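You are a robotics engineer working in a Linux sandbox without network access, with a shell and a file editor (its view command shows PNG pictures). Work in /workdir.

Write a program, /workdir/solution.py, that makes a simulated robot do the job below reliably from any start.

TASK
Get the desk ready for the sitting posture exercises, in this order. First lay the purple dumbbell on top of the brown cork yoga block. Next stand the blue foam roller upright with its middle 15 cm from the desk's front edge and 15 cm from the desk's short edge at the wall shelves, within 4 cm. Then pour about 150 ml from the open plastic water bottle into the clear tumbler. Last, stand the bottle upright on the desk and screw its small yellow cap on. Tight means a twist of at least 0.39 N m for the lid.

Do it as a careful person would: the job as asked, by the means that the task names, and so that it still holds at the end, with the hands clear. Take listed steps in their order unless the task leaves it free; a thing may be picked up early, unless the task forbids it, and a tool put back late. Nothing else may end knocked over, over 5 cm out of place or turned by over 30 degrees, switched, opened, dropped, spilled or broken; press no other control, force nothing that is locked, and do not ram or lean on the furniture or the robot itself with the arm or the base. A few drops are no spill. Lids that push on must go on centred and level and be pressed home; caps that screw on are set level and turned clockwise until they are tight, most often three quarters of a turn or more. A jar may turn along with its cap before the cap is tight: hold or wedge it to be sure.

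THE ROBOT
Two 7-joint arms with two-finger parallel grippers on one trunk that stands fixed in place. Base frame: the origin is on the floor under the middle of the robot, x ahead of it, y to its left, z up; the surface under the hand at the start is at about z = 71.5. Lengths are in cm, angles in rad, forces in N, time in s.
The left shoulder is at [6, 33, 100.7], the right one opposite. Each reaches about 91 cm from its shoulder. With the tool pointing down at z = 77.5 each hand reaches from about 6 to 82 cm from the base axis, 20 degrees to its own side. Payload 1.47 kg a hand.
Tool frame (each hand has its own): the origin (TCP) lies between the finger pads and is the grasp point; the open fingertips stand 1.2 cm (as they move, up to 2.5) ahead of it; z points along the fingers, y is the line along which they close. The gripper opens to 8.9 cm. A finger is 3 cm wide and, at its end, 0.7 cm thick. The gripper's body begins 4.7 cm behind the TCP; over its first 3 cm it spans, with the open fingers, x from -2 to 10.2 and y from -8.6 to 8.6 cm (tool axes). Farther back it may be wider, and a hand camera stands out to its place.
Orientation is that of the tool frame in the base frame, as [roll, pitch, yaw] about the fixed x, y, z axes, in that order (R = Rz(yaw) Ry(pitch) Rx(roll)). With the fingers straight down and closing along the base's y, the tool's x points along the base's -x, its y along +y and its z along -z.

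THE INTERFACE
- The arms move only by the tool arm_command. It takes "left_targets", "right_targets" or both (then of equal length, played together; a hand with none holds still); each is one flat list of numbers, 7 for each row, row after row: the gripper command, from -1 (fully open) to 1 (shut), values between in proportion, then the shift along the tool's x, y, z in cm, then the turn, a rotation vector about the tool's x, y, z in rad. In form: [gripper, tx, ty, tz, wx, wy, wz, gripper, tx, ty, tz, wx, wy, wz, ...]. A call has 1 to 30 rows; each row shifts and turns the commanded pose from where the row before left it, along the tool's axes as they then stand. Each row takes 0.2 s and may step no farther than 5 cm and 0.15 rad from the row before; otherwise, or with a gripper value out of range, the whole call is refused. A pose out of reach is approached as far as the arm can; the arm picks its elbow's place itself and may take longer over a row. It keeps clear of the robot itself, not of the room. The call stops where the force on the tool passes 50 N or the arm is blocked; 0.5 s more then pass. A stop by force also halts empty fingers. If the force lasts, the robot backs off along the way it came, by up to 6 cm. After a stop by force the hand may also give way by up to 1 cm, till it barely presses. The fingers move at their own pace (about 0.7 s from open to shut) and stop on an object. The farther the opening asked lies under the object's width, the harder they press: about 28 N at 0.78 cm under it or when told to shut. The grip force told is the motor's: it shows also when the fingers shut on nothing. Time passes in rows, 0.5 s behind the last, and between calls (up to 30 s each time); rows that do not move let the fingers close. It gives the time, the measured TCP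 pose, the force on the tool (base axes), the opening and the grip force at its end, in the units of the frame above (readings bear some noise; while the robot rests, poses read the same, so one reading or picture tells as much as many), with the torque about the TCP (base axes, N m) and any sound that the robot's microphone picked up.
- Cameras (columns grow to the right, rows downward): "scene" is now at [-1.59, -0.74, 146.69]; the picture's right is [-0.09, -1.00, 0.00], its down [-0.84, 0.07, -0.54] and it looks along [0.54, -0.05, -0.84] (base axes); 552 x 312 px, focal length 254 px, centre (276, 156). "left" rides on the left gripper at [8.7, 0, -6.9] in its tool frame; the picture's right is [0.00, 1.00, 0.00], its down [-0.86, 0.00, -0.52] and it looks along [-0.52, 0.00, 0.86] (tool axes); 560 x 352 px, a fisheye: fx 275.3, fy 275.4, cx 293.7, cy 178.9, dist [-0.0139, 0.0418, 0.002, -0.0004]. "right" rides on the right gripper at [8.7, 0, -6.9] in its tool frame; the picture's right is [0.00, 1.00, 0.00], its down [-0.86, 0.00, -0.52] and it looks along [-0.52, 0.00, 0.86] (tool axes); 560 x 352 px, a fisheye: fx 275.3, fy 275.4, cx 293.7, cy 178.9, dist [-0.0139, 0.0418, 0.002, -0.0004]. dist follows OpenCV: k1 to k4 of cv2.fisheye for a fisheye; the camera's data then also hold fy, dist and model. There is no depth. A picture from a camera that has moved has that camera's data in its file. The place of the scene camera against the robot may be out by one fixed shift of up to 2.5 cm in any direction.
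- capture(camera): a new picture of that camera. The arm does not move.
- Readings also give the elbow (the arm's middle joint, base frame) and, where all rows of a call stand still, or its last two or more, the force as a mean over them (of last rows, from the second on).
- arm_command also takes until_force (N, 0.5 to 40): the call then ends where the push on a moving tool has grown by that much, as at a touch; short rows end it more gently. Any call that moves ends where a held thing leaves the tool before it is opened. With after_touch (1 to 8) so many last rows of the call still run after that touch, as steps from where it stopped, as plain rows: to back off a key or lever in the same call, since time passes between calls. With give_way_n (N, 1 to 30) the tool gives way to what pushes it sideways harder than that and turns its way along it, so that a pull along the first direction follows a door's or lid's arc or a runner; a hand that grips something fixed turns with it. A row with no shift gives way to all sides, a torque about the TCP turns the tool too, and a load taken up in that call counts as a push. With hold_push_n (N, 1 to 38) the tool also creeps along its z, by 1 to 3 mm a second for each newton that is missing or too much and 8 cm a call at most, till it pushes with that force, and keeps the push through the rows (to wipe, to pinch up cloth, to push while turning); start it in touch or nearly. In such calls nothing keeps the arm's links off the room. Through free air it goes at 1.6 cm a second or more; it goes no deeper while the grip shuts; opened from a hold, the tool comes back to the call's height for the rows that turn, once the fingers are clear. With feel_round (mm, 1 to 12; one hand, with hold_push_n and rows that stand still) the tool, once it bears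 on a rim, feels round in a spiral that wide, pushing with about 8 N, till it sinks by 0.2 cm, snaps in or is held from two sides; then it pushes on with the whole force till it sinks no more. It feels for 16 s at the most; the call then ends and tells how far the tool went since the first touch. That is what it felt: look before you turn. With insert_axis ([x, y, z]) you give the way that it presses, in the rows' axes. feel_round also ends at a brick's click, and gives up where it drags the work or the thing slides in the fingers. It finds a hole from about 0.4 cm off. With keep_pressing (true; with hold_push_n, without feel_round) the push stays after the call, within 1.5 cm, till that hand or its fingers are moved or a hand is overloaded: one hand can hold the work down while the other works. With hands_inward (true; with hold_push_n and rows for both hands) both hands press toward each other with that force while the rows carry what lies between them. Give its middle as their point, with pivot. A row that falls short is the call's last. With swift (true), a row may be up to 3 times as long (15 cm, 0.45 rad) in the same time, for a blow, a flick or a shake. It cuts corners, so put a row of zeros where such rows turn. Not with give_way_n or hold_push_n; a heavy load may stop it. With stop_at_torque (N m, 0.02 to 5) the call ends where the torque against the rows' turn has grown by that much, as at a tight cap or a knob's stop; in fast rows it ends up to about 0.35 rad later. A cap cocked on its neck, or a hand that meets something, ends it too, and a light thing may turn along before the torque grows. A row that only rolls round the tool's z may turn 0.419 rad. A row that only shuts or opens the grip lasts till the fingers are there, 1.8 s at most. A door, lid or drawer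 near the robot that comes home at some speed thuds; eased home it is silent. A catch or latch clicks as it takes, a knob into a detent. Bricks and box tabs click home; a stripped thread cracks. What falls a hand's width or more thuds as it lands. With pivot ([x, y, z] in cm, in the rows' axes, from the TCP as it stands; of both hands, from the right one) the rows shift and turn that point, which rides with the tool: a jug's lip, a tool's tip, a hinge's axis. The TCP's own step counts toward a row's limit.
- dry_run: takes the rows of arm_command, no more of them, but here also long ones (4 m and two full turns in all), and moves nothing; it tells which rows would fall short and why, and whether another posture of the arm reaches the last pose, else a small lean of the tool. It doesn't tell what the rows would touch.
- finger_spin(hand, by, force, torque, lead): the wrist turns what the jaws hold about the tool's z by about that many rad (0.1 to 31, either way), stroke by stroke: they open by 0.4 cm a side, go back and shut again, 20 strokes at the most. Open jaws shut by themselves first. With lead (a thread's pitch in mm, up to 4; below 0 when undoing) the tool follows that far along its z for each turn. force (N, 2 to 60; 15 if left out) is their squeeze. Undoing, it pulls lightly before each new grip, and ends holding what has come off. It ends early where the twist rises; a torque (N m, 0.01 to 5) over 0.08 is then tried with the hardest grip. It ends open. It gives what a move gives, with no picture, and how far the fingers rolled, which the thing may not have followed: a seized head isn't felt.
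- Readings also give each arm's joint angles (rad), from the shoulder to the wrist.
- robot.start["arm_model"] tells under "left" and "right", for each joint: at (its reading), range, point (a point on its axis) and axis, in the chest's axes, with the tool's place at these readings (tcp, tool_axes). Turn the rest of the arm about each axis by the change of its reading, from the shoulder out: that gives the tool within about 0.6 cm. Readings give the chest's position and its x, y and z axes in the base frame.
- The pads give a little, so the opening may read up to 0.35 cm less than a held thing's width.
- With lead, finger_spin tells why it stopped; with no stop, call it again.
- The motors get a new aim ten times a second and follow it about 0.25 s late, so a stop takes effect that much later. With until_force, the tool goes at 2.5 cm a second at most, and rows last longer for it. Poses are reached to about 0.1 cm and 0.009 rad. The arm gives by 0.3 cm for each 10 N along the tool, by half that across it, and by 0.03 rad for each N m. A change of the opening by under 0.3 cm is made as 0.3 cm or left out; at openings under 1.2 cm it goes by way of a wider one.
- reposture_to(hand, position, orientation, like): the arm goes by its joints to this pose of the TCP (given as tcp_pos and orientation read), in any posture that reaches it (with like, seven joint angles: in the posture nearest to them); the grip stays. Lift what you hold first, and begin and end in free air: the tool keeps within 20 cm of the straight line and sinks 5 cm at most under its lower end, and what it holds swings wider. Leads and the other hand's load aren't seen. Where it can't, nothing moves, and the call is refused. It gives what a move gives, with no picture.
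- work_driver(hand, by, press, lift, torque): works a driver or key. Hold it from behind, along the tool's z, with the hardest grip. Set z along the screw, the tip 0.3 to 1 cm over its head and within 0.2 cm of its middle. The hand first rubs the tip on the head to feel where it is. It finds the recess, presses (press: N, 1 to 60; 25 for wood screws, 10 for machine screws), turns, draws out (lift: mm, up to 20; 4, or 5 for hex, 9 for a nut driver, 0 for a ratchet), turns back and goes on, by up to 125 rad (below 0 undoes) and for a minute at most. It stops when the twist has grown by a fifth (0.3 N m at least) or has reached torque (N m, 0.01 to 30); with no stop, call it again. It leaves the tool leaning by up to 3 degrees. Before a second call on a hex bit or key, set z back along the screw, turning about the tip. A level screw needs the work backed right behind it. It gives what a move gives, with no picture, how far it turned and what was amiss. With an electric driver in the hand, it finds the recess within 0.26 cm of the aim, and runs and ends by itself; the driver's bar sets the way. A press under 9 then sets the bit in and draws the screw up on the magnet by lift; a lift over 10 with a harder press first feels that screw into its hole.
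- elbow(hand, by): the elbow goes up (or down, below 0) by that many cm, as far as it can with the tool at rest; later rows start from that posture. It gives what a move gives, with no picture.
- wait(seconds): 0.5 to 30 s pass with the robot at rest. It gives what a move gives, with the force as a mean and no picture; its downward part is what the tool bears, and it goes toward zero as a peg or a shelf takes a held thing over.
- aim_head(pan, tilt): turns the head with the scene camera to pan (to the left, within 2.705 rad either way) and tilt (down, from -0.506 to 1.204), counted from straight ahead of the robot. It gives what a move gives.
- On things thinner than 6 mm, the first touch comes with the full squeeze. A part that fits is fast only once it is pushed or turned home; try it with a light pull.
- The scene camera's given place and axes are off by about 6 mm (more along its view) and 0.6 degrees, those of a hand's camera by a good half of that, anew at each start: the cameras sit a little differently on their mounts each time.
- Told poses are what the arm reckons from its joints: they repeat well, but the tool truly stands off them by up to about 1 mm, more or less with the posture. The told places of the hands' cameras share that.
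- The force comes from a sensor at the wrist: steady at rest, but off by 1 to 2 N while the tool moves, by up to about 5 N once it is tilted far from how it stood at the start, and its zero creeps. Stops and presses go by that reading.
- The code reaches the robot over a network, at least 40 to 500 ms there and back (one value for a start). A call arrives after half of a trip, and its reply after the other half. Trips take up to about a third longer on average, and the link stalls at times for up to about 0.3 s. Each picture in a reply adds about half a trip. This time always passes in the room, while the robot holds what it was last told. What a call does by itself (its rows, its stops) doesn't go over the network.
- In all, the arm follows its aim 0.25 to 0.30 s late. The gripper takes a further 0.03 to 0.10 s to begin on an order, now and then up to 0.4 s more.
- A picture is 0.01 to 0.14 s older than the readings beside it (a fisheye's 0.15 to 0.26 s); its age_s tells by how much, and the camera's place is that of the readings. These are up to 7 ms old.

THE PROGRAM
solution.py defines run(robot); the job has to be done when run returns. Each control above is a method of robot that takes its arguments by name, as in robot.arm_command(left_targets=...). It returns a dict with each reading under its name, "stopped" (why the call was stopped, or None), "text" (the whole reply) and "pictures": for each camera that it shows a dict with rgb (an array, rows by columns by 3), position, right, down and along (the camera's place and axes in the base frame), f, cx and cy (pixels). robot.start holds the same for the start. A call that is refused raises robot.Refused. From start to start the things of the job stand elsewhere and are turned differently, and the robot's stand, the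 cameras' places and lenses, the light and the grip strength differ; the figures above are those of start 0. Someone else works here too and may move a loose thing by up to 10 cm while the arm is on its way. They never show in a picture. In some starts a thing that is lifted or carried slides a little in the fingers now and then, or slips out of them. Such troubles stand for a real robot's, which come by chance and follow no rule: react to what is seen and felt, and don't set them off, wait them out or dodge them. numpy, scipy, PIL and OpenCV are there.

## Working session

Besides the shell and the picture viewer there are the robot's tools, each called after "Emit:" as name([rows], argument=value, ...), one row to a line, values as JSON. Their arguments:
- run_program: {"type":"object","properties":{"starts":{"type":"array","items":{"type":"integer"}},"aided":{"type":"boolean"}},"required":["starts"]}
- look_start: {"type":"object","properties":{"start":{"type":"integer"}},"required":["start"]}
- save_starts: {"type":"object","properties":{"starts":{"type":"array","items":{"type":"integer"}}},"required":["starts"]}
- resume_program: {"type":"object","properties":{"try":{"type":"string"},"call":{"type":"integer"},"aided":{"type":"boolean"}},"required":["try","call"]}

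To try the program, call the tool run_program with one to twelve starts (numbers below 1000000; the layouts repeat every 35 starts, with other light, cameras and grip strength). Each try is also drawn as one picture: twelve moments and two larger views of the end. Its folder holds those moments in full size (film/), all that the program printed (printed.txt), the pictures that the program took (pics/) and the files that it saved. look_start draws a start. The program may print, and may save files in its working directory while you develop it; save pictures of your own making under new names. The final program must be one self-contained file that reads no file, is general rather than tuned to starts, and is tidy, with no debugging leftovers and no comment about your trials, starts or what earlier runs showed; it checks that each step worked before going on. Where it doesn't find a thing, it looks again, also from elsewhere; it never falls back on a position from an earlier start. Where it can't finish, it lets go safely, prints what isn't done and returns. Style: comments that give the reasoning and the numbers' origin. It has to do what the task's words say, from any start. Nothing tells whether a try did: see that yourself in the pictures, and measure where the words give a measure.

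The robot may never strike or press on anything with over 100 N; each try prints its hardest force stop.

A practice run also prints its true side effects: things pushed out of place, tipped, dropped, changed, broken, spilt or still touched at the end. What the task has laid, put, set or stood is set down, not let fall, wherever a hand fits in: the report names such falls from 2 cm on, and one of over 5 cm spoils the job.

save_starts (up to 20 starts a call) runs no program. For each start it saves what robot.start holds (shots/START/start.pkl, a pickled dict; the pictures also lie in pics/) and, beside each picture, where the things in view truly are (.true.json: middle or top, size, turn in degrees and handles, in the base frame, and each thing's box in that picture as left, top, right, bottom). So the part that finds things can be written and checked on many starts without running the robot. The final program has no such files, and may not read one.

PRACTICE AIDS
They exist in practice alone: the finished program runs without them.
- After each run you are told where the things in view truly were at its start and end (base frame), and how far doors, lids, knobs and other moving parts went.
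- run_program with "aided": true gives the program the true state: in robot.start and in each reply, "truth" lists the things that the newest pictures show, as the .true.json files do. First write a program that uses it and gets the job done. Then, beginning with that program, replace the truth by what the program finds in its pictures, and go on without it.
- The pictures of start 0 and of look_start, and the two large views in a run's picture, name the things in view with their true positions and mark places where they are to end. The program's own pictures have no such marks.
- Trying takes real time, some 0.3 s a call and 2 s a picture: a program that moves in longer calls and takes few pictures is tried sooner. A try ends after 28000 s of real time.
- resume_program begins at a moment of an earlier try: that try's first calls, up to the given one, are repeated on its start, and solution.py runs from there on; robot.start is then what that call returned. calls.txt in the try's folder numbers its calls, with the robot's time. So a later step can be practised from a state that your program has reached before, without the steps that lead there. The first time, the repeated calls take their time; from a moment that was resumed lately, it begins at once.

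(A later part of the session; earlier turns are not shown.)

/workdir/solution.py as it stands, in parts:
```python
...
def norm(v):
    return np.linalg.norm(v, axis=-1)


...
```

Emit:
run_program(starts=[2039,2040,2041,2042,2043,2045,2046,2047,2048,2049,2050,2051])

```text
start 2039: the program ran to its end; ended at 368 s after 257 calls; force stops 0; side effects: none; picture: runs/039_start2039/film.png
truly, at the start (base frame, cm): dumbbell middle [50.6, -2.4, 74.1], turned 1.0 degrees; yoga block middle [78.8, 32.1, 75.2], turned 179.0 degrees; foam roller middle [43.7, 20.3, 86.5], turned -80.0 degrees; desk top [71.5, -30.0, 71.5], turned -90.0 degrees; water bottle middle [46.6, -14.0, 82.1], turned -97.0 degrees; tumbler middle [33.9, -43.1, 76.1], turned 129.0 degrees; start key middle [60.7, -19.5, 75.1], slid to -0.0 (shut 0.0, open 0.2); hourglass middle [73.5, -25.5, 77.7], turned -90.0 degrees; timer dial middle [62.5, -11.5, 75.9], turned to 0.0 degrees (shut 0.0, open 270.0); stretch timer middle [62.0, -15.0, 73.3], turned -90.0 degrees; lid middle [34.0, -5.0, 72.1], turned -90.0 degrees; face cloth middle [71.1, -47.1, 71.8], its own corners [[55.6, -31.3, 71.8], [55.3, -61.5, 71.8], [85.7, -62.3, 71.8], [85.9, -32.1, 71.8]], 100% lying open; massage ball middle [66.0, 12.0, 75.2], turned -90.0 degrees; massage ball middle [66.0, 4.0, 75.2], turned -90.0 degrees
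truly, at the end (base frame, cm): dumbbell middle [79.0, 31.6, 81.6], turned -9.0 degrees; yoga block middle [78.8, 32.1, 75.2], turned 179.0 degrees; foam roller middle [43.5, 29.6, 86.5], turned -79.0 degrees; desk top [71.5, -30.0, 71.5], turned -90.0 degrees; water bottle middle [48.7, -13.4, 82.1], turned -124.0 degrees; tumbler middle [33.9, -43.1, 76.1], turned 129.0 degrees; lid middle [48.7, -13.4, 92.5], turned 3.0 degrees; timer dial middle [62.5, -11.5, 75.9], turned to 0.0 degrees (shut 0.0, open 270.0); massage ball middle [66.0, 4.0, 75.2], turned -90.0 degrees; stretch timer middle [62.0, -15.0, 73.3], turned -90.0 degrees; start key middle [60.7, -19.5, 75.1], slid to -0.0 (shut 0.0, open 0.2); massage ball middle [66.0, 12.0, 75.2], turned -90.0 degrees; ball tray middle [66.0, 8.0, 73.0], turned -90.0 degrees; hourglass middle [73.5, -25.5, 77.7], turned -90.0 degrees; resistance tube middle [83.8, 0.7, 72.1]; resistance tube grip middle [74.8, 14.6, 72.8], turned -90.0 degrees
truly, parts that move: start key slides from 0 (shut) to 2 (open) mm: -0 at the start, -0 to -0 on the way, -0 at the end; timer dial turns from 0 (shut) to 270 (open) degrees: 0 at the start, 0 to 0 on the way, 0 at the end; left pedal turns from 0 (shut) to 360 (open) degrees: -0 at the start, -0 to -0 on the way, -0 at the end
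The job is done, with about 147 ml in the tumbler.

start 2040: the program ran to its end; ended at 373 s after 223 calls; force stops 0; side effects: none; picture: runs/039_start2040/film.png
truly, at the start (base frame, cm): dumbbell middle [33.4, 1.7, 74.1], turned 0.0 degrees; yoga block middle [76.4, 30.5, 75.2], turned 5.0 degrees; foam roller middle [42.7, 18.9, 86.5], turned 44.0 degrees; desk top [66.5, -30.0, 71.5], turned -90.0 degrees; water bottle middle [41.6, -7.0, 82.1], turned 179.0 degrees; tumbler middle [35.5, -18.0, 76.1], turned 179.0 degrees; lid middle [29.0, -5.0, 72.1], turned -90.0 degrees; start key middle [55.7, -19.5, 75.1], slid to -0.0 (shut 0.0, open 0.2); timer dial middle [57.4, -11.6, 75.9], turned to 0.0 degrees (shut 0.0, open 270.0)
truly, at the end (base frame, cm): dumbbell middle [74.9, 30.5, 81.6], turned 6.0 degrees; yoga block middle [76.4, 30.5, 75.2], turned 5.0 degrees; foam roller middle [38.2, 30.3, 86.5], turned 38.0 degrees; desk top [66.5, -30.0, 71.5], turned -90.0 degrees; water bottle middle [37.9, -7.5, 82.1], turned 170.0 degrees; tumbler middle [35.5, -18.0, 76.1], turned 179.0 degrees; lid middle [37.9, -7.5, 92.5], turned 6.0 degrees; massage ball middle [61.0, 4.0, 75.2], turned -90.0 degrees; timer dial middle [57.4, -11.6, 75.9], turned to 0.0 degrees (shut 0.0, open 270.0); massage ball middle [61.0, 12.0, 75.2], turned -90.0 degrees; ball tray middle [61.0, 8.0, 73.0], turned -90.0 degrees; stretch timer middle [57.0, -15.0, 73.3], turned -90.0 degrees; start key middle [55.7, -19.5, 75.1], slid to -0.0 (shut 0.0, open 0.2); resistance tube grip middle [69.8, 14.6, 72.8], turned -90.0 degrees; hourglass middle [68.5, -25.5, 77.7], turned -90.0 degrees
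truly, parts that move: start key slides from 0 (shut) to 2 (open) mm: -0 at the start, -0 to -0 on the way, -0 at the end; timer dial turns from 0 (shut) to 270 (open) degrees: 0 at the start, 0 to 0 on the way, 0 at the end
The job is done, with about 145 ml in the tumbler.

start 2041: the program ran to its end; ended at 378 s after 253 calls; force stops 0; side effects: none; picture: runs/039_start2041/film.png
truly, at the start (base frame, cm): dumbbell middle [38.4, -2.0, 74.1], turned -167.0 degrees; yoga block middle [65.6, 29.3, 75.2], turned -2.0 degrees; foam roller middle [30.8, 13.4, 86.5], turned 31.0 degrees; desk top [66.5, -35.0, 71.5], turned -90.0 degrees; water bottle middle [35.2, -14.8, 82.1], turned -89.0 degrees; tumbler middle [31.0, -40.5, 76.1], turned 99.0 degrees; massage ball middle [61.0, 7.0, 75.2], turned -90.0 degrees; massage ball middle [61.0, -1.0, 75.2], turned -90.0 degrees; lid middle [29.0, -10.0, 72.1], turned -90.0 degrees; ball tray middle [61.0, 3.0, 73.0], turned -90.0 degrees
truly, at the end (base frame, cm): dumbbell middle [65.8, 28.4, 81.6], turned 177.0 degrees; yoga block middle [65.6, 29.3, 75.2], turned -2.0 degrees; foam roller middle [38.8, 24.5, 86.5], turned 43.0 degrees; desk top [66.5, -35.0, 71.5], turned -90.0 degrees; water bottle middle [38.8, -27.1, 82.1], turned 66.0 degrees; tumbler middle [31.0, -40.5, 76.1], turned 99.0 degrees; lid middle [38.8, -27.1, 92.5], turned -5.0 degrees; timer dial middle [57.4, -16.6, 75.9], turned to 0.0 degrees (shut 0.0, open 270.0); start key middle [55.7, -24.5, 75.1], slid to -0.0 (shut 0.0, open 0.2); stretch timer middle [57.0, -20.0, 73.3], turned -90.0 degrees; massage ball middle [61.0, -1.0, 75.2], turned -90.0 degrees; massage ball middle [61.0, 7.0, 75.2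], turned -90.0 degrees; ball tray middle [61.0, 3.0, 73.0], turned -90.0 degrees; hourglass middle [68.5, -30.5, 77.7], turned -90.0 degrees; resistance tube grip middle [69.8, 9.6, 72.8], turned -90.0 degrees
truly, parts that move: timer dial turns from 0 (shut) to 270 (open) degrees: 0 at the start, 0 to 0 on the way, 0 at the end; start key slides from 0 (shut) to 2 (open) mm: -0 at the start, -0 to -0 on the way, -0 at the end
screw_cap_on: no way for the arms past each other; trying again
The job is done, with about 153 ml in the tumbler.

start 2042: the program ran to its end; ended at 298 s after 220 calls; force stops 0; side effects: none; picture: runs/039_start2042/film.png
truly, at the start (base frame, cm): dumbbell middle [32.0, 3.0, 74.1], turned 0.0 degrees; yoga block middle [57.6, 35.6, 75.2], turned 58.0 degrees; foam roller middle [25.9, 17.7, 86.5], turned -64.0 degrees; desk top [61.5, -30.0, 71.5], turned -90.0 degrees; water bottle middle [31.6, -10.8, 82.1], turned 40.0 degrees; tumbler middle [35.5, -29.0, 76.1], turned 83.0 degrees; massage ball middle [56.0, 12.0, 75.2], turned -90.0 degrees; start key middle [50.7, -19.5, 75.1], slid to -0.0 (shut 0.0, open 0.2); massage ball middle [56.0, 4.0, 75.2], turned -90.0 degrees; hourglass middle [63.5, -25.5, 77.7], turned -90.0 degrees; ball tray middle [56.0, 8.0, 73.0], turned -90.0 degrees; timer dial middle [52.4, -11.6, 75.9], turned to 0.0 degrees (shut 0.0, open 270.0); resistance tube grip middle [64.8, 14.6, 72.8], turned -90.0 degrees; stretch timer middle [52.0, -15.0, 73.3], turned -90.0 degrees; face cloth middle [61.1, -47.1, 71.8], its own corners [[45.6, -31.3, 71.8], [45.3, -61.5, 71.8], [75.7, -62.3, 71.8], [75.9, -32.1, 71.8]], 100% lying open
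truly, at the end (base frame, cm): dumbbell middle [57.1, 35.0, 81.6], turned 61.0 degrees; yoga block middle [57.6, 35.6, 75.2], turned 58.0 degrees; foam roller middle [34.1, 29.4, 86.5], turned -67.0 degrees; desk top [61.5, -30.0, 71.5], turned -90.0 degrees; water bottle middle [39.5, -15.9, 82.1], turned 94.0 degrees; tumbler middle [35.5, -29.0, 76.1], turned 83.0 degrees; lid middle [39.5, -15.9, 92.5], turned -11.0 degrees; timer dial middle [52.4, -11.6, 75.9], turned to 0.0 degrees (shut 0.0, open 270.0); massage ball middle [56.0, 4.0, 75.2], turned -90.0 degrees; stretch timer middle [52.0, -15.0, 73.3], turned -90.0 degrees; start key middle [50.7, -19.5, 75.1], slid to -0.0 (shut 0.0, open 0.2); massage ball middle [56.0, 12.0, 75.2], turned -90.0 degrees; hourglass middle [63.5, -25.5, 77.7], turned -90.0 degrees; ball tray middle [56.0, 8.0, 73.0], turned -90.0 degrees; resistance tube middle [73.8, 0.7, 72.1]; resistance tube grip middle [64.8, 14.6, 72.8], turned -90.0 degrees
truly, parts that move: start key slides from 0 (shut) to 2 (open) mm: -0 at the start, -0 to -0 on the way, -0 at the end; timer dial turns from 0 (shut) to 270 (open) degrees: 0 at the start, 0 to 0 on the way, 0 at the end; left pedal turns from 0 (shut) to 360 (open) degrees: -0 at the start, -0 to -0 on the way, -0 at the end
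The job is done, with about 148 ml in the tumbler.

start 2043: the program ran to its end; ended at 326 s after 223 calls; force stops 0; side effects: none; picture: runs/039_start2043/film.png
truly, at the start (base frame, cm): dumbbell middle [37.0, 3.0, 74.1], turned 0.0 degrees; yoga block middle [66.5, 39.3, 75.2], turned -9.0 degrees; foam roller middle [43.9, 17.3, 86.5], turned 109.0 degrees; desk top [66.5, -30.0, 71.5], turned -90.0 degrees; water bottle middle [34.7, -16.5, 82.1], turned 106.0 degrees; tumbler middle [29.3, -27.7, 76.1], turned 71.0 degrees; lid middle [29.0, -5.0, 72.1], turned -90.0 degrees; start key middle [55.7, -19.5, 75.1], slid to -0.0 (shut 0.0, open 0.2); timer dial middle [57.5, -11.5, 75.9], turned to 0.0 degrees (shut 0.0, open 270.0); stretch timer middle [57.0, -15.0, 73.3], turned -90.0 degrees; massage ball middle [61.0, 12.0, 75.2], turned -90.0 degrees
truly, at the end (base frame, cm): dumbbell middle [66.5, 38.8, 81.6], turned -10.0 degrees; yoga block middle [66.5, 39.3, 75.2], turned -9.0 degrees; foam roller middle [39.1, 29.9, 86.5], turned 106.0 degrees; desk top [66.5, -30.0, 71.5], turned -90.0 degrees; water bottle middle [45.5, -12.0, 82.1], turned -170.0 degrees; tumbler middle [29.3, -27.7, 76.1], turned 71.0 degrees; lid middle [45.5, -12.0, 92.5], turned -15.0 degrees; timer dial middle [57.5, -11.5, 75.9], turned to 0.0 degrees (shut 0.0, open 270.0); massage ball middle [61.0, 4.0, 75.2], turned -90.0 degrees; start key middle [55.7, -19.5, 75.1], slid to -0.0 (shut 0.0, open 0.2); stretch timer middle [57.0, -15.0, 73.3], turned -90.0 degrees; massage ball middle [61.0, 12.0, 75.2], turned -90.0 degrees; ball tray middle [61.0, 8.0, 73.0], turned -90.0 degrees; hourglass middle [68.5, -25.5, 77.7], turned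 -90.0 degrees; resistance tube grip middle [69.8, 14.6, 72.8], turned -90.0 degrees; resistance tube middle [78.8, 0.7, 72.1]
truly, parts that move: start key slides from 0 (shut) to 2 (open) mm: -0 at the start, -0 to -0 on the way, -0 at the end; timer dial turns from 0 (shut) to 270 (open) degrees: 0 at the start, 0 to 0 on the way, 0 at the end
The job is done, with about 143 ml in the tumbler.

start 2045: the program ran to its end; ended at 486 s after 277 calls; force stops 0; side effects: none; picture: runs/039_start2045/film.png
truly, at the start (base frame, cm): dumbbell middle [40.0, -2.0, 74.1], turned 176.0 degrees; yoga block middle [70.2, 30.6, 75.2], turned 66.0 degrees; foam roller middle [38.6, 16.0, 86.5], turned -106.0 degrees; desk top [61.5, -35.0, 71.5], turned -90.0 degrees; water bottle middle [30.4, -23.8, 82.1], turned -141.0 degrees; tumbler middle [36.2, -48.7, 76.1], turned -5.0 degrees; start key middle [50.7, -24.5, 75.1], slid to -0.0 (shut 0.0, open 0.2); hourglass middle [63.5, -30.5, 77.7], turned -90.0 degrees; timer dial middle [52.5, -16.5, 75.9], turned to 0.0 degrees (shut 0.0, open 270.0); stretch timer middle [52.0, -20.0, 73.3], turned -90.0 degrees; face cloth middle [61.1, -52.1, 71.8], its own corners [[45.6, -36.3, 71.8], [45.3, -66.5, 71.8], [75.7, -67.3, 71.8], [75.9, -37.1, 71.8]], 100% lying open
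truly, at the end (base frame, cm): dumbbell middle [70.6, 30.4, 81.6], turned -116.0 degrees; yoga block middle [70.2, 30.6, 75.2], turned 66.0 degrees; foam roller middle [34.4, 24.7, 86.5], turned -122.0 degrees; desk top [61.5, -35.0, 71.5], turned -90.0 degrees; water bottle middle [43.1, -21.4, 82.1], turned -105.0 degrees; tumbler middle [36.2, -48.7, 76.1], turned -5.0 degrees; lid middle [43.1, -21.4, 92.5], turned -51.0 degrees; timer dial middle [52.5, -16.5, 75.9], turned to 0.0 degrees (shut 0.0, open 270.0); start key middle [50.7, -24.5, 75.1], slid to -0.0 (shut 0.0, open 0.2); massage ball middle [56.0, -1.0, 75.2], turned -90.0 degrees; stretch timer middle [52.0, -20.0, 73.3], turned -90.0 degrees; massage ball middle [56.0, 7.0, 75.2], turned -90.0 degrees; ball tray middle [56.0, 3.0, 73.0], turned -90.0 degrees; hourglass middle [63.5, -30.5, 77.7], turned -90.0 degrees; resistance tube grip middle [64.8, 9.6, 72.8], turned -90.0 degrees; resistance tube middle [73.8, -4.3, 72.1]
truly, parts that move: start key slides from 0 (shut) to 2 (open) mm: -0 at the start, -0 to -0 on the way, -0 at the end; timer dial turns from 0 (shut) to 270 (open) degrees: 0 at the start, 0 to 0 on the way, 0 at the end; left pedal turns from 0 (shut) to 360 (open) degrees: -0 at the start, -0 to -0 on the way, -0 at the end
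stand_roller: the hand does not bear the roller; trying again
The job is done, with about 142 ml in the tumbler.

start 2046: the program ran to its end; ended at 350 s after 232 calls; force stops 0; side effects: none; picture: runs/039_start2046/film.png
truly, at the start (base frame, cm): dumbbell middle [54.0, 3.2, 74.1], turned 99.0 degrees; yoga block middle [82.4, 33.0, 75.2], turned 179.0 degrees; foam roller middle [38.3, 18.0, 86.5], turned 28.0 degrees; desk top [71.5, -35.0, 71.5], turned -90.0 degrees; water bottle middle [33.7, -24.5, 82.1], turned -98.0 degrees; tumbler middle [45.5, -30.4, 76.1], turned -169.0 degrees; start key middle [60.7, -24.5, 75.1], slid to -0.0 (shut 0.0, open 0.2); timer dial middle [62.5, -16.5, 75.9], turned to 0.0 degrees (shut 0.0, open 270.0); stretch timer middle [62.0, -20.0, 73.3], turned -90.0 degrees; hourglass middle [73.5, -30.5, 77.7], turned -90.0 degrees; lid middle [34.0, -10.0, 72.1], turned -90.0 degrees
truly, at the end (base frame, cm): dumbbell middle [82.9, 32.7, 81.6], turned 5.0 degrees; yoga block middle [82.4, 33.0, 75.2], turned 179.0 degrees; foam roller middle [43.5, 25.3, 86.5], turned 24.0 degrees; desk top [71.5, -35.0, 71.5], turned -90.0 degrees; water bottle middle [48.5, -16.3, 82.1], turned -79.0 degrees; tumbler middle [45.5, -30.4, 76.1], turned -169.0 degrees; lid middle [48.5, -16.3, 92.5], turned -2.0 degrees; timer dial middle [62.5, -16.5, 75.9], turned to 0.0 degrees (shut 0.0, open 270.0); massage ball middle [66.0, -1.0, 75.2], turned -90.0 degrees; stretch timer middle [62.0, -20.0, 73.3], turned -90.0 degrees; start key middle [60.7, -24.5, 75.1], slid to -0.0 (shut 0.0, open 0.2); massage ball middle [66.0, 7.0, 75.2], turned -90.0 degrees; ball tray middle [66.0, 3.0, 73.0],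 turned -90.0 degrees; hourglass middle [73.5, -30.5, 77.7], turned -90.0 degrees; resistance tube grip middle [74.8, 9.6, 72.8], turned -90.0 degrees; resistance tube middle [83.8, -4.3, 72.1]
truly, parts that move: start key slides from 0 (shut) to 2 (open) mm: -0 at the start, -0 to -0 on the way, -0 at the end; timer dial turns from 0 (shut) to 270 (open) degrees: 0 at the start, 0 to 0 on the way, 0 at the end
The job is done, with about 142 ml in the tumbler.

start 2047: the program ran to its end; ended at 305 s after 221 calls; force stops 0; side effects: none; picture: runs/039_start2047/film.png
truly, at the start (base frame, cm): dumbbell middle [40.2, -11.7, 74.1], turned 0.0 degrees; yoga block middle [64.7, 31.5, 75.2], turned -175.0 degrees; foam roller middle [42.7, 38.7, 86.5], turned -93.0 degrees; desk top [66.5, -30.0, 71.5], turned -90.0 degrees; water bottle middle [46.9, 14.3, 82.1], turned 68.0 degrees; tumbler middle [34.0, -28.1, 76.1], turned 117.0 degrees; lid middle [29.0, -5.0, 72.1], turned -90.0 degrees; timer dial middle [57.5, -11.5, 75.9], turned to 0.0 degrees (shut 0.0, open 270.0); start key middle [55.7, -19.5, 75.1], slid to -0.0 (shut 0.0, open 0.2); stretch timer middle [57.0, -15.0, 73.3], turned -90.0 degrees; massage ball middle [61.0, 12.0, 75.2], turned -90.0 degrees; massage ball middle [61.0, 4.0, 75.2], turned -90.0 degrees; ball tray middle [61.0, 8.0, 73.0], turned -90.0 degrees
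truly, at the end (base frame, cm): dumbbell middle [64.7, 31.5, 81.6], turned -177.0 degrees; yoga block middle [64.7, 31.5, 75.2], turned -175.0 degrees; foam roller middle [38.7, 30.2, 86.5], turned -89.0 degrees; desk top [66.5, -30.0, 71.5], turned -90.0 degrees; water bottle middle [45.4, -13.2, 82.1], turned 14.0 degrees; tumbler middle [34.0, -28.1, 76.1], turned 117.0 degrees; lid middle [45.4, -13.2, 92.5], turned -10.0 degrees; timer dial middle [57.5, -11.5, 75.9], turned to 0.0 degrees (shut 0.0, open 270.0); start key middle [55.7, -19.5, 75.1], slid to -0.0 (shut 0.0, open 0.2); stretch timer middle [57.0, -15.0, 73.3], turned -90.0 degrees; massage ball middle [61.0, 4.0, 75.2], turned -90.0 degrees; massage ball middle [61.0, 12.0, 75.2], turned -90.0 degrees; ball tray middle [61.0, 8.0, 73.0], turned -90.0 degrees; hourglass middle [68.5, -25.5, 77.7], turned -90.0 degrees; resistance tube grip middle [69.8, 14.6, 72.8], turned -90.0 degrees
truly, parts that move: timer dial turns from 0 (shut) to 270 (open) degrees: 0 at the start, 0 to 0 on the way, 0 at the end; start key slides from 0 (shut) to 2 (open) mm: -0 at the start, -0 to -0 on the way, -0 at the end; left pedal turns from 0 (shut) to 360 (open) degrees: -0 at the start, -0 to -0 on the way, -0 at the end
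The job is done, with about 143 ml in the tumbler.

start 2048: the program ran to its end; ended at 306 s after 226 calls; force stops 0; side effects: none; picture: runs/039_start2048/film.png
truly, at the start (base frame, cm): dumbbell middle [55.0, 1.0, 74.1], turned 93.0 degrees; yoga block middle [79.0, 28.6, 75.2], turned 28.0 degrees; foam roller middle [42.2, 12.7, 86.5], turned -9.0 degrees; desk top [71.5, -35.0, 71.5], turned -90.0 degrees; water bottle middle [41.4, -17.7, 82.1], turned 143.0 degrees; tumbler middle [42.3, -37.6, 76.1], turned 168.0 degrees; lid middle [34.0, -10.0, 72.1], turned -90.0 degrees; massage ball middle [66.0, 7.0, 75.2], turned -90.0 degrees; massage ball middle [66.0, -1.0, 75.2], turned -90.0 degrees; ball tray middle [66.0, 3.0, 73.0], turned -90.0 degrees
truly, at the end (base frame, cm): dumbbell middle [78.8, 28.4, 81.6], turned 28.0 degrees; yoga block middle [79.0, 28.6, 75.2], turned 28.0 degrees; foam roller middle [43.7, 25.6, 86.5], turned -9.0 degrees; desk top [71.5, -35.0, 71.5], turned -90.0 degrees; water bottle middle [47.9, -20.1, 82.1], turned 153.0 degrees; tumbler middle [42.3, -37.6, 76.1], turned 168.0 degrees; lid middle [47.9, -20.1, 92.5], turned -8.0 degrees; timer dial middle [62.4, -16.6, 75.9], turned to 0.0 degrees (shut 0.0, open 270.0); start key middle [60.7, -24.5, 75.1], slid to -0.0 (shut 0.0, open 0.2); stretch timer middle [62.0, -20.0, 73.3], turned -90.0 degrees; massage ball middle [66.0, -1.0, 75.2], turned -90.0 degrees; hourglass middle [73.5, -30.5, 77.7], turned -90.0 degrees; massage ball middle [66.0, 7.0, 75.2], turned -90.0 degrees; ball tray middle [66.0, 3.0, 73.0], turned -90.0 degrees; resistance tube middle [83.8, -4.3, 72.1]; resistance tube grip middle [74.8, 9.6, 72.8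], turned -90.0 degrees
truly, parts that move: timer dial turns from 0 (shut) to 270 (open) degrees: 0 at the start, 0 to 0 on the way, 0 at the end; start key slides from 0 (shut) to 2 (open) mm: -0 at the start, -0 to -0 on the way, -0 at the end
The job is done, with about 147 ml in the tumbler.

start 2049: the program ran to its end; ended at 433 s after 248 calls; force stops 0; side effects: none; picture: runs/039_start2049/film.png
truly, at the start (base frame, cm): dumbbell middle [32.0, -2.0, 74.1], turned 0.0 degrees; yoga block middle [72.4, 29.3, 75.2], turned -9.0 degrees; foam roller middle [36.1, 13.6, 86.5], turned 177.0 degrees; desk top [61.5, -35.0, 71.5], turned -90.0 degrees; water bottle middle [39.1, -12.0, 82.1], turned -39.0 degrees; tumbler middle [28.0, -32.7, 76.1], turned -171.0 degrees; massage ball middle [56.0, 7.0, 75.2], turned -90.0 degrees; timer dial middle [52.5, -16.5, 75.9], turned to 0.0 degrees (shut 0.0, open 270.0); massage ball middle [56.0, -1.0, 75.2], turned -90.0 degrees; start key middle [50.7, -24.5, 75.1], slid to -0.0 (shut 0.0, open 0.2); ball tray middle [56.0, 3.0, 73.0], turned -90.0 degrees; lid middle [24.0, -10.0, 72.1], turned -90.0 degrees; stretch timer middle [52.0, -20.0, 73.3], turned -90.0 degrees
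truly, at the end (base frame, cm): dumbbell middle [72.0, 28.9, 81.6], turned -8.0 degrees; yoga block middle [72.4, 29.3, 75.2], turned -9.0 degrees; foam roller middle [33.9, 25.2, 86.5], turned -170.0 degrees; desk top [61.5, -35.0, 71.5], turned -90.0 degrees; water bottle middle [39.8, -11.7, 82.1], turned 115.0 degrees; tumbler middle [28.0, -32.7, 76.1], turned -171.0 degrees; lid middle [39.8, -11.7, 92.5], turned 6.0 degrees; timer dial middle [52.5, -16.5, 75.9], turned to 0.0 degrees (shut 0.0, open 270.0); massage ball middle [56.0, -1.0, 75.2], turned -90.0 degrees; stretch timer middle [52.0, -20.0, 73.3], turned -90.0 degrees; start key middle [50.7, -24.5, 75.1], slid to -0.0 (shut 0.0, open 0.2); massage ball middle [56.0, 7.0, 75.2], turned -90.0 degrees; ball tray middle [56.0, 3.0, 73.0], turned -90.0 degrees; hourglass middle [63.5, -30.5, 77.7], turned -90.0 degrees; resistance tube grip middle [64.8, 9.6, 72.8], turned -90.0 degrees; resistance tube middle [73.8, -4.3, 72.1]
truly, parts that move: timer dial turns from 0 (shut) to 270 (open) degrees: 0 at the start, 0 to 0 on the way, 0 at the end; start key slides from 0 (shut) to 2 (open) mm: -0 at the start, -0 to -0 on the way, -0 at the end
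screw_cap_on: no way for the arms past each other; trying again
The job is done, with about 150 ml in the tumbler.

start 2050: the program ran to its end; ended at 326 s after 241 calls; force stops 0; side effects: none; picture: runs/039_start2050/film.png
truly, at the start (base frame, cm): dumbbell middle [37.0, -2.0, 74.1], turned 0.0 degrees; yoga block middle [56.2, 30.8, 75.2], turned -84.0 degrees; foam roller middle [39.3, 15.4, 86.5], turned -92.0 degrees; desk top [66.5, -35.0, 71.5], turned -90.0 degrees; water bottle middle [36.3, -17.3, 82.1], turned 1.0 degrees; tumbler middle [30.8, -27.0, 76.1], turned 74.0 degrees; massage ball middle [61.0, 7.0, 75.2], turned -90.0 degrees
truly, at the end (base frame, cm): dumbbell middle [56.3, 31.0, 81.6], turned 99.0 degrees; yoga block middle [56.2, 30.8, 75.2], turned -84.0 degrees; foam roller middle [38.6, 26.2, 86.5], turned -94.0 degrees; desk top [66.5, -35.0, 71.5], turned -90.0 degrees; water bottle middle [45.4, -24.4, 82.1], turned 35.0 degrees; tumbler middle [30.8, -27.0, 76.1], turned 74.0 degrees; lid middle [45.4, -24.4, 92.5], turned -84.0 degrees; timer dial middle [57.5, -16.5, 75.9], turned to 0.0 degrees (shut 0.0, open 270.0); start key middle [55.7, -24.5, 75.1], slid to -0.0 (shut 0.0, open 0.2); stretch timer middle [57.0, -20.0, 73.3], turned -90.0 degrees; hourglass middle [68.5, -30.5, 77.7], turned -90.0 degrees; massage ball middle [61.0, -1.0, 75.2], turned -90.0 degrees; ball tray middle [61.0, 3.0, 73.0], turned -90.0 degrees; massage ball middle [61.0, 7.0, 75.2], turned -90.0 degrees
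truly, parts that move: timer dial turns from 0 (shut) to 270 (open) degrees: 0 at the start, 0 to 0 on the way, 0 at the end; start key slides from 0 (shut) to 2 (open) mm: -0 at the start, -0 to -0 on the way, -0 at the end
The job is done, with about 153 ml in the tumbler.

start 2051: the program ran to its end; ended at 339 s after 221 calls; force stops 0; side effects: none; picture: runs/039_start2051/film.png
truly, at the start (base frame, cm): dumbbell middle [42.0, 3.0, 74.1], turned 0.0 degrees; yoga block middle [85.1, 36.1, 75.2], turned 157.0 degrees; foam roller middle [40.1, 20.8, 86.5], turned -136.0 degrees; desk top [71.5, -30.0, 71.5], turned -90.0 degrees; water bottle middle [35.1, -20.4, 82.1], turned 35.0 degrees; tumbler middle [44.7, -36.5, 76.1], turned 30.0 degrees; start key middle [60.7, -19.5, 75.1], slid to -0.0 (shut 0.0, open 0.2); timer dial middle [62.5, -11.5, 75.9], turned to 0.0 degrees (shut 0.0, open 270.0); hourglass middle [73.5, -25.5, 77.7], turned -90.0 degrees; stretch timer middle [62.0, -15.0, 73.3], turned -90.0 degrees
truly, at the end (base frame, cm): dumbbell middle [85.7, 36.2, 81.6], turned -19.0 degrees; yoga block middle [85.1, 36.1, 75.2], turned 157.0 degrees; foam roller middle [43.5, 30.0, 86.5], turned -129.0 degrees; desk top [71.5, -30.0, 71.5], turned -90.0 degrees; water bottle middle [37.0, -22.0, 82.1], turned 2.0 degrees; tumbler middle [44.7, -36.5, 76.1], turned 30.0 degrees; lid middle [37.0, -22.0, 92.5], turned 8.0 degrees; start key middle [60.7, -19.5, 75.1], slid to -0.0 (shut 0.0, open 0.2); stretch timer middle [62.0, -15.0, 73.3], turned -90.0 degrees; hourglass middle [73.5, -25.5, 77.7], turned -90.0 degrees; timer dial middle [62.5, -11.5, 75.9], turned to 0.0 degrees (shut 0.0, open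 270.0)
truly, parts that move: start key slides from 0 (shut) to 2 (open) mm: -0 at the start, -0 to -0 on the way, -0 at the end; timer dial turns from 0 (shut) to 270 (open) degrees: 0 at the start, 0 to 0 on the way, 0 at the end
The job is done, with about 145 ml in the tumbler.
```

```bash
cd /workdir && for s in 2039 2040 2041 2042 2043 2045 2046 2047 2048 2049 2050 2051; do echo "== $s"; cat runs/039_start$s/printed.txt; done; ls runs/039_start2045; tail -30 runs/039_start2045/calls.txt
```

```text
== 2039
The job is done, with about 147 ml in the tumbler.
== 2040
The job is done, with about 145 ml in the tumbler.
== 2041
screw_cap_on: no way for the arms past each other; trying again
The job is done, with about 153 ml in the tumbler.
== 2042
The job is done, with about 148 ml in the tumbler.
== 2043
The job is done, with about 143 ml in the tumbler.
== 2045
stand_roller: the hand does not bear the roller; trying again
The job is done, with about 142 ml in the tumbler.
== 2046
The job is done, with about 142 ml in the tumbler.
== 2047
The job is done, with about 143 ml in the tumbler.
== 2048
The job is done, with about 147 ml in the tumbler.
== 2049
screw_cap_on: no way for the arms past each other; trying again
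The job is done, with about 150 ml in the tumbler.
== 2050
The job is done, with about 153 ml in the tumbler.
== 2051
The job is done, with about 145 ml in the tumbler.
calls.txt
film
film.png
pics
printed.txt
solution.py
248 420.1 s reposture_to
249 421.9 s reposture_to
250 423.7 s reposture_to
251 425.0 s wait
252 426.5 s arm_command
253 426.8 s capture
254 429.2 s arm_command
255 429.5 s capture
256 430.9 s arm_command
257 434.8 s arm_command
258 435.2 s capture
259 436.7 s wait
260 438.7 s arm_command
261 442.0 s arm_command
262 445.2 s arm_command
263 445.6 s capture
264 447.5 s arm_command
265 449.8 s arm_command
266 451.9 s arm_command
267 454.3 s arm_command
268 471.4 s finger_spin
269 472.7 s arm_command
270 475.4 s arm_command
271 475.7 s capture
272 478.3 s arm_command
273 479.7 s arm_command
274 482.3 s arm_command
275 482.7 s capture
276 485.1 s arm_command
277 485.5 s capture
```

View /workdir/runs/039_start2045/film.png

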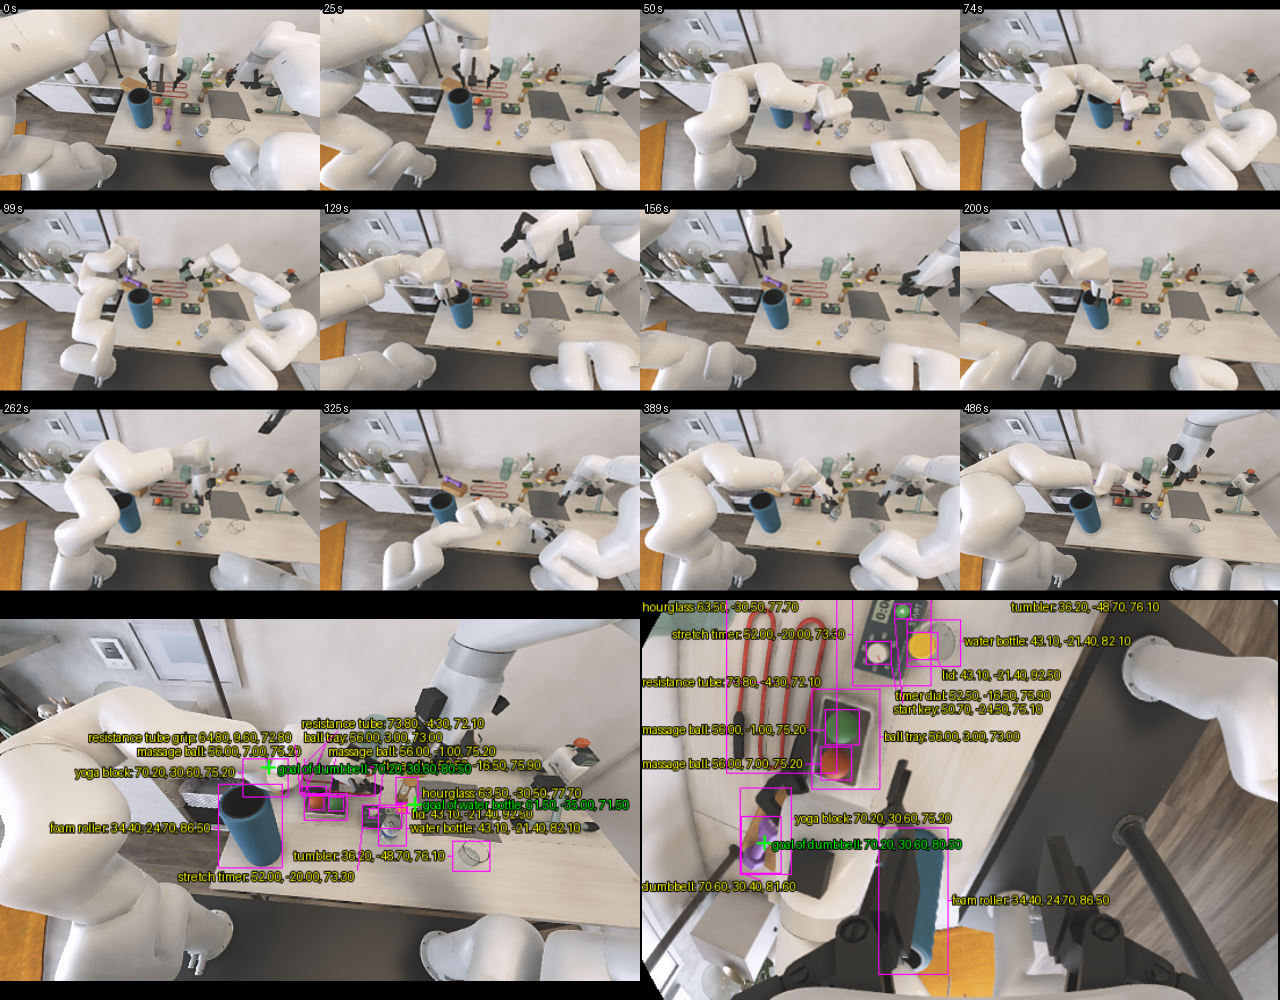

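```bash
cd /workdir && python3 - <<'E'
import numpy as np
d={2039:((71.5,-30),(43.5,29.6),(79.0,31.6),(78.8,32.1)),2040:((66.5,-30),(38.2,30.3),(74.9,30.5),(76.4,30.5)),2041:((66.5,-35),(38.8,24.5),(65.8,28.4),(65.6,29.3)),
2042:((61.5,-30),(34.1,29.4),(57.1,35.0),(57.6,35.6)),2043:((66.5,-30),(39.1,29.9),(66.5,38.8),(66.5,39.3)),2045:((61.5,-35),(34.4,24.7),(70.6,30.4),(70.2,30.6)),
2046:((71.5,-35),(43.5,25.3),(82.9,32.7),(82.4,33.0)),2047:((66.5,-30),(38.7,30.2),(64.7,31.5),(64.7,31.5)),2048:((71.5,-35),(43.7,25.6),(78.8,28.4),(79.0,28.6)),
2049:((61.5,-35),(33.9,25.2),(72.0,28.9),(72.4,29.3)),2050:((66.5,-35),(38.6,26.2),(56.3,31.0),(56.2,30.8)),2051:((71.5,-30),(43.5,30.0),(85.7,36.2),(85.1,36.1))}
for s,(desk,r,db,b) in d.items():
    g=np.array(desk)+[-27.5,60]
    print(s,'roller err %.1f'%np.linalg.norm(g-r),'dumbbell off block centre %.1f'%np.linalg.norm(np.subtract(db,b)))
from PIL import Image
import glob
ims=[]
for s in d:
    f=sorted(glob.glob(f'runs/039_start{s}/pics/*.png'))
    print(s,len(f),f[-2:])
E
sed -n 60,125p runs/039_start2045/calls.txt | tr '\n' ';'; cat dev/cap.py; grep -n "does not bear the roller" -B25 -A12 solution.py
```

```text
2039 roller err 0.6 dumbbell off block centre 0.5
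2040 roller err 0.9 dumbbell off block centre 1.5
2041 roller err 0.5 dumbbell off block centre 0.9
2042 roller err 0.6 dumbbell off block centre 0.8
2043 roller err 0.1 dumbbell off block centre 0.5
2045 roller err 0.5 dumbbell off block centre 0.4
2046 roller err 0.6 dumbbell off block centre 0.6
2047 roller err 0.4 dumbbell off block centre 0.0
2048 roller err 0.7 dumbbell off block centre 0.3
2049 roller err 0.2 dumbbell off block centre 0.6
2050 roller err 1.3 dumbbell off block centre 0.2
2051 roller err 0.5 dumbbell off block centre 0.6
2039 95 ['runs/039_start2039/pics/289_left.png', 'runs/039_start2039/pics/291_right.png']
2040 78 ['runs/039_start2040/pics/256_left.png', 'runs/039_start2040/pics/258_right.png']
2041 87 ['runs/039_start2041/pics/286_left.png', 'runs/039_start2041/pics/288_right.png']
2042 78 ['runs/039_start2042/pics/249_left.png', 'runs/039_start2042/pics/251_right.png']
2043 79 ['runs/039_start2043/pics/256_left.png', 'runs/039_start2043/pics/258_right.png']
2045 90 ['runs/039_start2045/pics/315_left.png', 'runs/039_start2045/pics/317_right.png']
2046 83 ['runs/039_start2046/pics/264_left.png', 'runs/039_start2046/pics/266_right.png']
2047 82 ['runs/039_start2047/pics/253_left.png', 'runs/039_start2047/pics/255_right.png']
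2048 81 ['runs/039_start2048/pics/256_left.png', 'runs/039_start2048/pics/258_right.png']
2049 83 ['runs/039_start2049/pics/284_left.png', 'runs/039_start2049/pics/286_right.png']
2050 88 ['runs/039_start2050/pics/272_left.png', 'runs/039_start2050/pics/274_right.png']
2051 79 ['runs/039_start2051/pics/253_right.png', 'runs/039_start2051/pics/255_left.png']
60 113.6 s reposture_to;61 116.2 s reposture_to;62 117.5 s wait;63 118.8 s arm_command;64 119.2 s capture;65 121.3 s arm_command;66 121.6 s capture;67 123.0 s arm_command;68 126.7 s arm_command;69 127.1 s capture;70 128.8 s wait;71 130.2 s arm_command;72 131.9 s arm_command;73 133.3 s wait;74 134.9 s arm_command;75 136.3 s wait;76 137.7 s arm_command;77 139.2 s arm_command;78 141.7 s arm_command;79 142.1 s capture;80 145.4 s arm_command;81 148.4 s arm_command;82 148.7 s capture;83 152.5 s arm_command;84 152.9 s capture;85 156.1 s reposture_to;86 158.0 s reposture_to;87 159.3 s wait;88 160.4 s arm_command;89 160.8 s capture;90 163.8 s arm_command;91 164.2 s capture;92 167.5 s arm_command;93 168.0 s capture;94 175.9 s reposture_to;95 177.2 s wait;96 180.0 s reposture_to;97 182.1 s reposture_to;98 184.9 s reposture_to;99 186.7 s reposture_to;100 188.6 s reposture_to;101 190.0 s wait;102 191.9 s arm_command;103 192.2 s capture;104 194.4 s arm_command;105 194.7 s capture;106 196.2 s arm_command;107 199.9 s arm_command;108 200.3 s capture;109 201.8 s wait;110 203.3 s arm_command;111 205.1 s arm_command;112 206.4 s wait;113 208.3 s arm_command;114 209.7 s wait;115 211.3 s arm_command;116 212.6 s wait;117 214.5 s arm_command;118 215.8 s wait;119 219.2 s arm_command;120 220.7 s arm_command;121 223.3 s arm_command;122 223.7 s capture;123 226.1 s arm_command;124 246.5 s reposture_to;125 248.4 s reposture_to;"""pictures of an unaided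 run by call number"""
import glob,json,cv2,numpy as np
def caps(run):
    L=[l.split() for l in open(f'/workdir/runs/{run}/calls.txt')]
    ids=[(int(l[0]),float(l[1])) for l in L if l[3]=='capture']
    fs=[f for f in sorted(glob.glob(f'/workdir/runs/{run}/pics/*.png'),key=lambda f:int(f.split('/')[-1].split('_')[0])) if '/000_' not in f]
    assert len(fs)==len(ids),(len(fs),len(ids))
    return {i:(f,t) for (i,t),f in zip(ids,fs)}
```

```bash
cd /workdir && grep -n "finger_spin" -B30 -A40 solution.py | sed -n 1,130p
```

```text
584-        return self.width(hand)
585-
586-    def weigh(self, hand):
587-        """The upward force on the hand, as a mean at rest."""
588-        self.now = self.robot.wait(seconds=0.5)
589-        return self.now[hand + "_mean force"][2]
590-
591-    def swing(self, hand, route):
592-        """Joint moves, in pieces so short that they keep to the rehearsed
593-        line. Tells whether the arm got there."""
594-        arm, q = self.arms[hand], self.joints(hand)
595-        for goal in route:
596-            pieces = int(np.ceil(np.abs(goal - q).max() / 0.9))
597-            for like in np.linspace(q, goal, pieces + 1)[1:]:
598-                place, frame = arm.pose(like[None])
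599-                try:
600-                    self.now = self.robot.reposture_to(
601-                        hand=hand, position=place[0].tolist(), like=like.tolist(),
602-                        orientation=Rotation.from_matrix(frame[0]).as_euler("xyz").tolist())
603-                except self.robot.Refused:
604-                    return False
605-                if self.now["stopped"]:
606-                    return False
607-            q = goal
608-        self.now = self.robot.wait(seconds=0.5)      # the arm is still settling, and pictures are up to 0.26 s old
609-        return True
610-
611-    def screw(self, hand, by, torque):
612-        """Turns a cap (clockwise, if by is over 0) until it takes the torque.
613-        Gives the angle and whether it did. 2.7 mm is a PET bottle's pitch."""
614:        self.now = self.robot.finger_spin(hand=hand, by=by, force=15, torque=torque,
615-                                          lead=float(np.copysign(2.7, by)))
616-        self.asked[hand] = self.width(hand)
617-        return abs(self.now["fingers rolled"]), "rose to the torque" in (self.now["stopped"] or "")
618-
619-    def picture(self, camera):
620-        return self.robot.capture(camera=camera)["pictures"][camera]
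621-
622-
623-# ----------------------------------------------------------------------------
624-# Pictures.
625-# ----------------------------------------------------------------------------
626-
627-
628-def ramp(x, zero_at, one_at):
629-    return np.clip((x - zero_at) / (one_at - zero_at), 0, 1)
630-
631-
632-class View:
633-    """A hand camera's picture, its colours taken against the desk's and walls'
634-    near-white so that exposure and colour cast drop out."""
635-
636-    def __init__(self, picture, bodies):
637-        self.position = np.array(picture["position"], float)
638-        self.axes = np.array([picture["right"], picture["down"], picture["along"]], float)
639-        self.focal = np.array([picture["f"], picture["fy"]])
640-        self.centre = np.array([picture["cx"], picture["cy"]])
641-        self.lens = picture["dist"]
642-        rgb = cv2.GaussianBlur(np.float32(picture["rgb"]), (0, 0), 0.6) + 3
643-        red, green, blue = np.moveaxis(rgb / self.white(rgb), -1, 0)
644-        self.light = np.maximum(np.maximum(red, green), blue)
645-        self.redness, self.blueness = np.log(red / green), np.log(blue / green)
646-        self.saturation = np.hypot(self.redness, self.blueness)
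647-        self.hue = np.degrees(np.arctan2(self.blueness, self.redness))
648-        self.open = self.past(bodies)
649-
650-    @staticmethod
651-    def white(rgb):
652-        """The commonest colour among the brighter of the greyish, unclipped pixels."""
653-        pixels = rgb[::4, ::4].reshape(-1, 3)
654-        pixels = pixels[(pixels.max(1) < 253) & (np.ptp(np.log(pixels), axis=1) < 0.35)]
--
1577-        up = steps["up"] = steps["up"]._replace(touch=LOW + ("block", "dumbbell"))
1578-        over = steps["over"] = up._replace(place=up.place + self.shift(c), touch=("desk", "dumbbell"))
1579-        return {**steps, "down": over._replace(place=steps["grasp"].place + self.shift(c))}
1580-
1581-    def dislike(self, c):
1582-        room, radius = self.room, ROUND_THINGS[self.thing][0]
1583-        spot = (room.at[self.thing] + self.shift(c))[:, :2]
1584-        overhang = np.maximum(radius + 1 - (spot - room.corner) * (1, -1), 0).sum(1)
1585-        too_soon = np.maximum(ROLLER_TOLERANCE + 2 - norm(spot - room.roller_goal()), 0)     # its turn comes later
1586-        return 3 * c["way"] ** 2 + 10 - c["far"] + 20 * (overhang + too_soon)
1587-
1588-
1589-class BottleAside(Aside, LiftBottle):
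1590-    thing = "bottle"
1591-
1592-
1593-class RollerAside(Aside, StandRoller):
1594-    thing = "roller"
1595-
1596-
1597-class PutCapOn(Motion):
1598-    """Take the cap from above and bring it onto the neck, with room to twist.
1599-    The camera sees the collar from "over" just as it saw the cap from "near",
1600-    so its own errors are the same in both and cancel."""
1601-
1602-    spans = {"yaw": (-np.pi, np.pi), "spin": (-1.6, 1.6)}
1603-    in_hand = ("yaw",)
1604-    samples = 1500
1605-    opening = 5.2
1606-    height = 0.2 + tip_reach(2 * CAP_RADIUS)     # TCP over the cap's lower edge
1607:    stroke = 1.4         # what finger_spin turns the hand by, with a margin
1608-    viewing = 9.5        # TCP over what the camera measures
1609-
1610-    def steps(self, c):
1611-        place, frame = point(self.room.at["cap"], DESK_Z + self.height), fingers_down(c["yaw"])
1612-        seat, yaw = point(self.room.at["bottle"], DESK_Z + BOTTLE_HEIGHT - CAP_SINK + self.height), c["yaw"] + c["spin"]
1613-        over = point(seat, DESK_Z + COLLAR_HEIGHT + self.viewing)
1614-        on = (self.opening, None, ("bottle", "other arm"))
1615-        return {"hover": Step(place + 19 * UP, frame, self.opening),
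1616-                "near": Step(point(place, DESK_Z + CAP_HEIGHT / 2 + self.viewing), frame, self.opening),
1617-                "grasp": Step(place, frame, self.opening, None, LOW),
1618-                "up": Step(point(place, over[2]), frame, 2 * CAP_RADIUS, None, LOW),
1619-                "over": Step(over, fingers_down(yaw), self.opening),
1620-                "down": Step(seat, fingers_down(yaw), *on),
1621-                "one way": Step(seat, fingers_down(yaw - self.stroke), *on),
1622-                "other way": Step(seat, fingers_down(yaw + self.stroke), *on)}
1623-
1624-    def dislike(self, c):
1625-        return 0.3 * np.abs(c["spin"])
1626-
1627-
1628-# ----------------------------------------------------------------------------
1629-# Working with two hands: one does the work, the other lends its camera.
1630-# ----------------------------------------------------------------------------
1631-
1632-OTHER = {"left": "right", "right": "left"}
1633-ATTEMPTS = 8         # at each step
1634-
```

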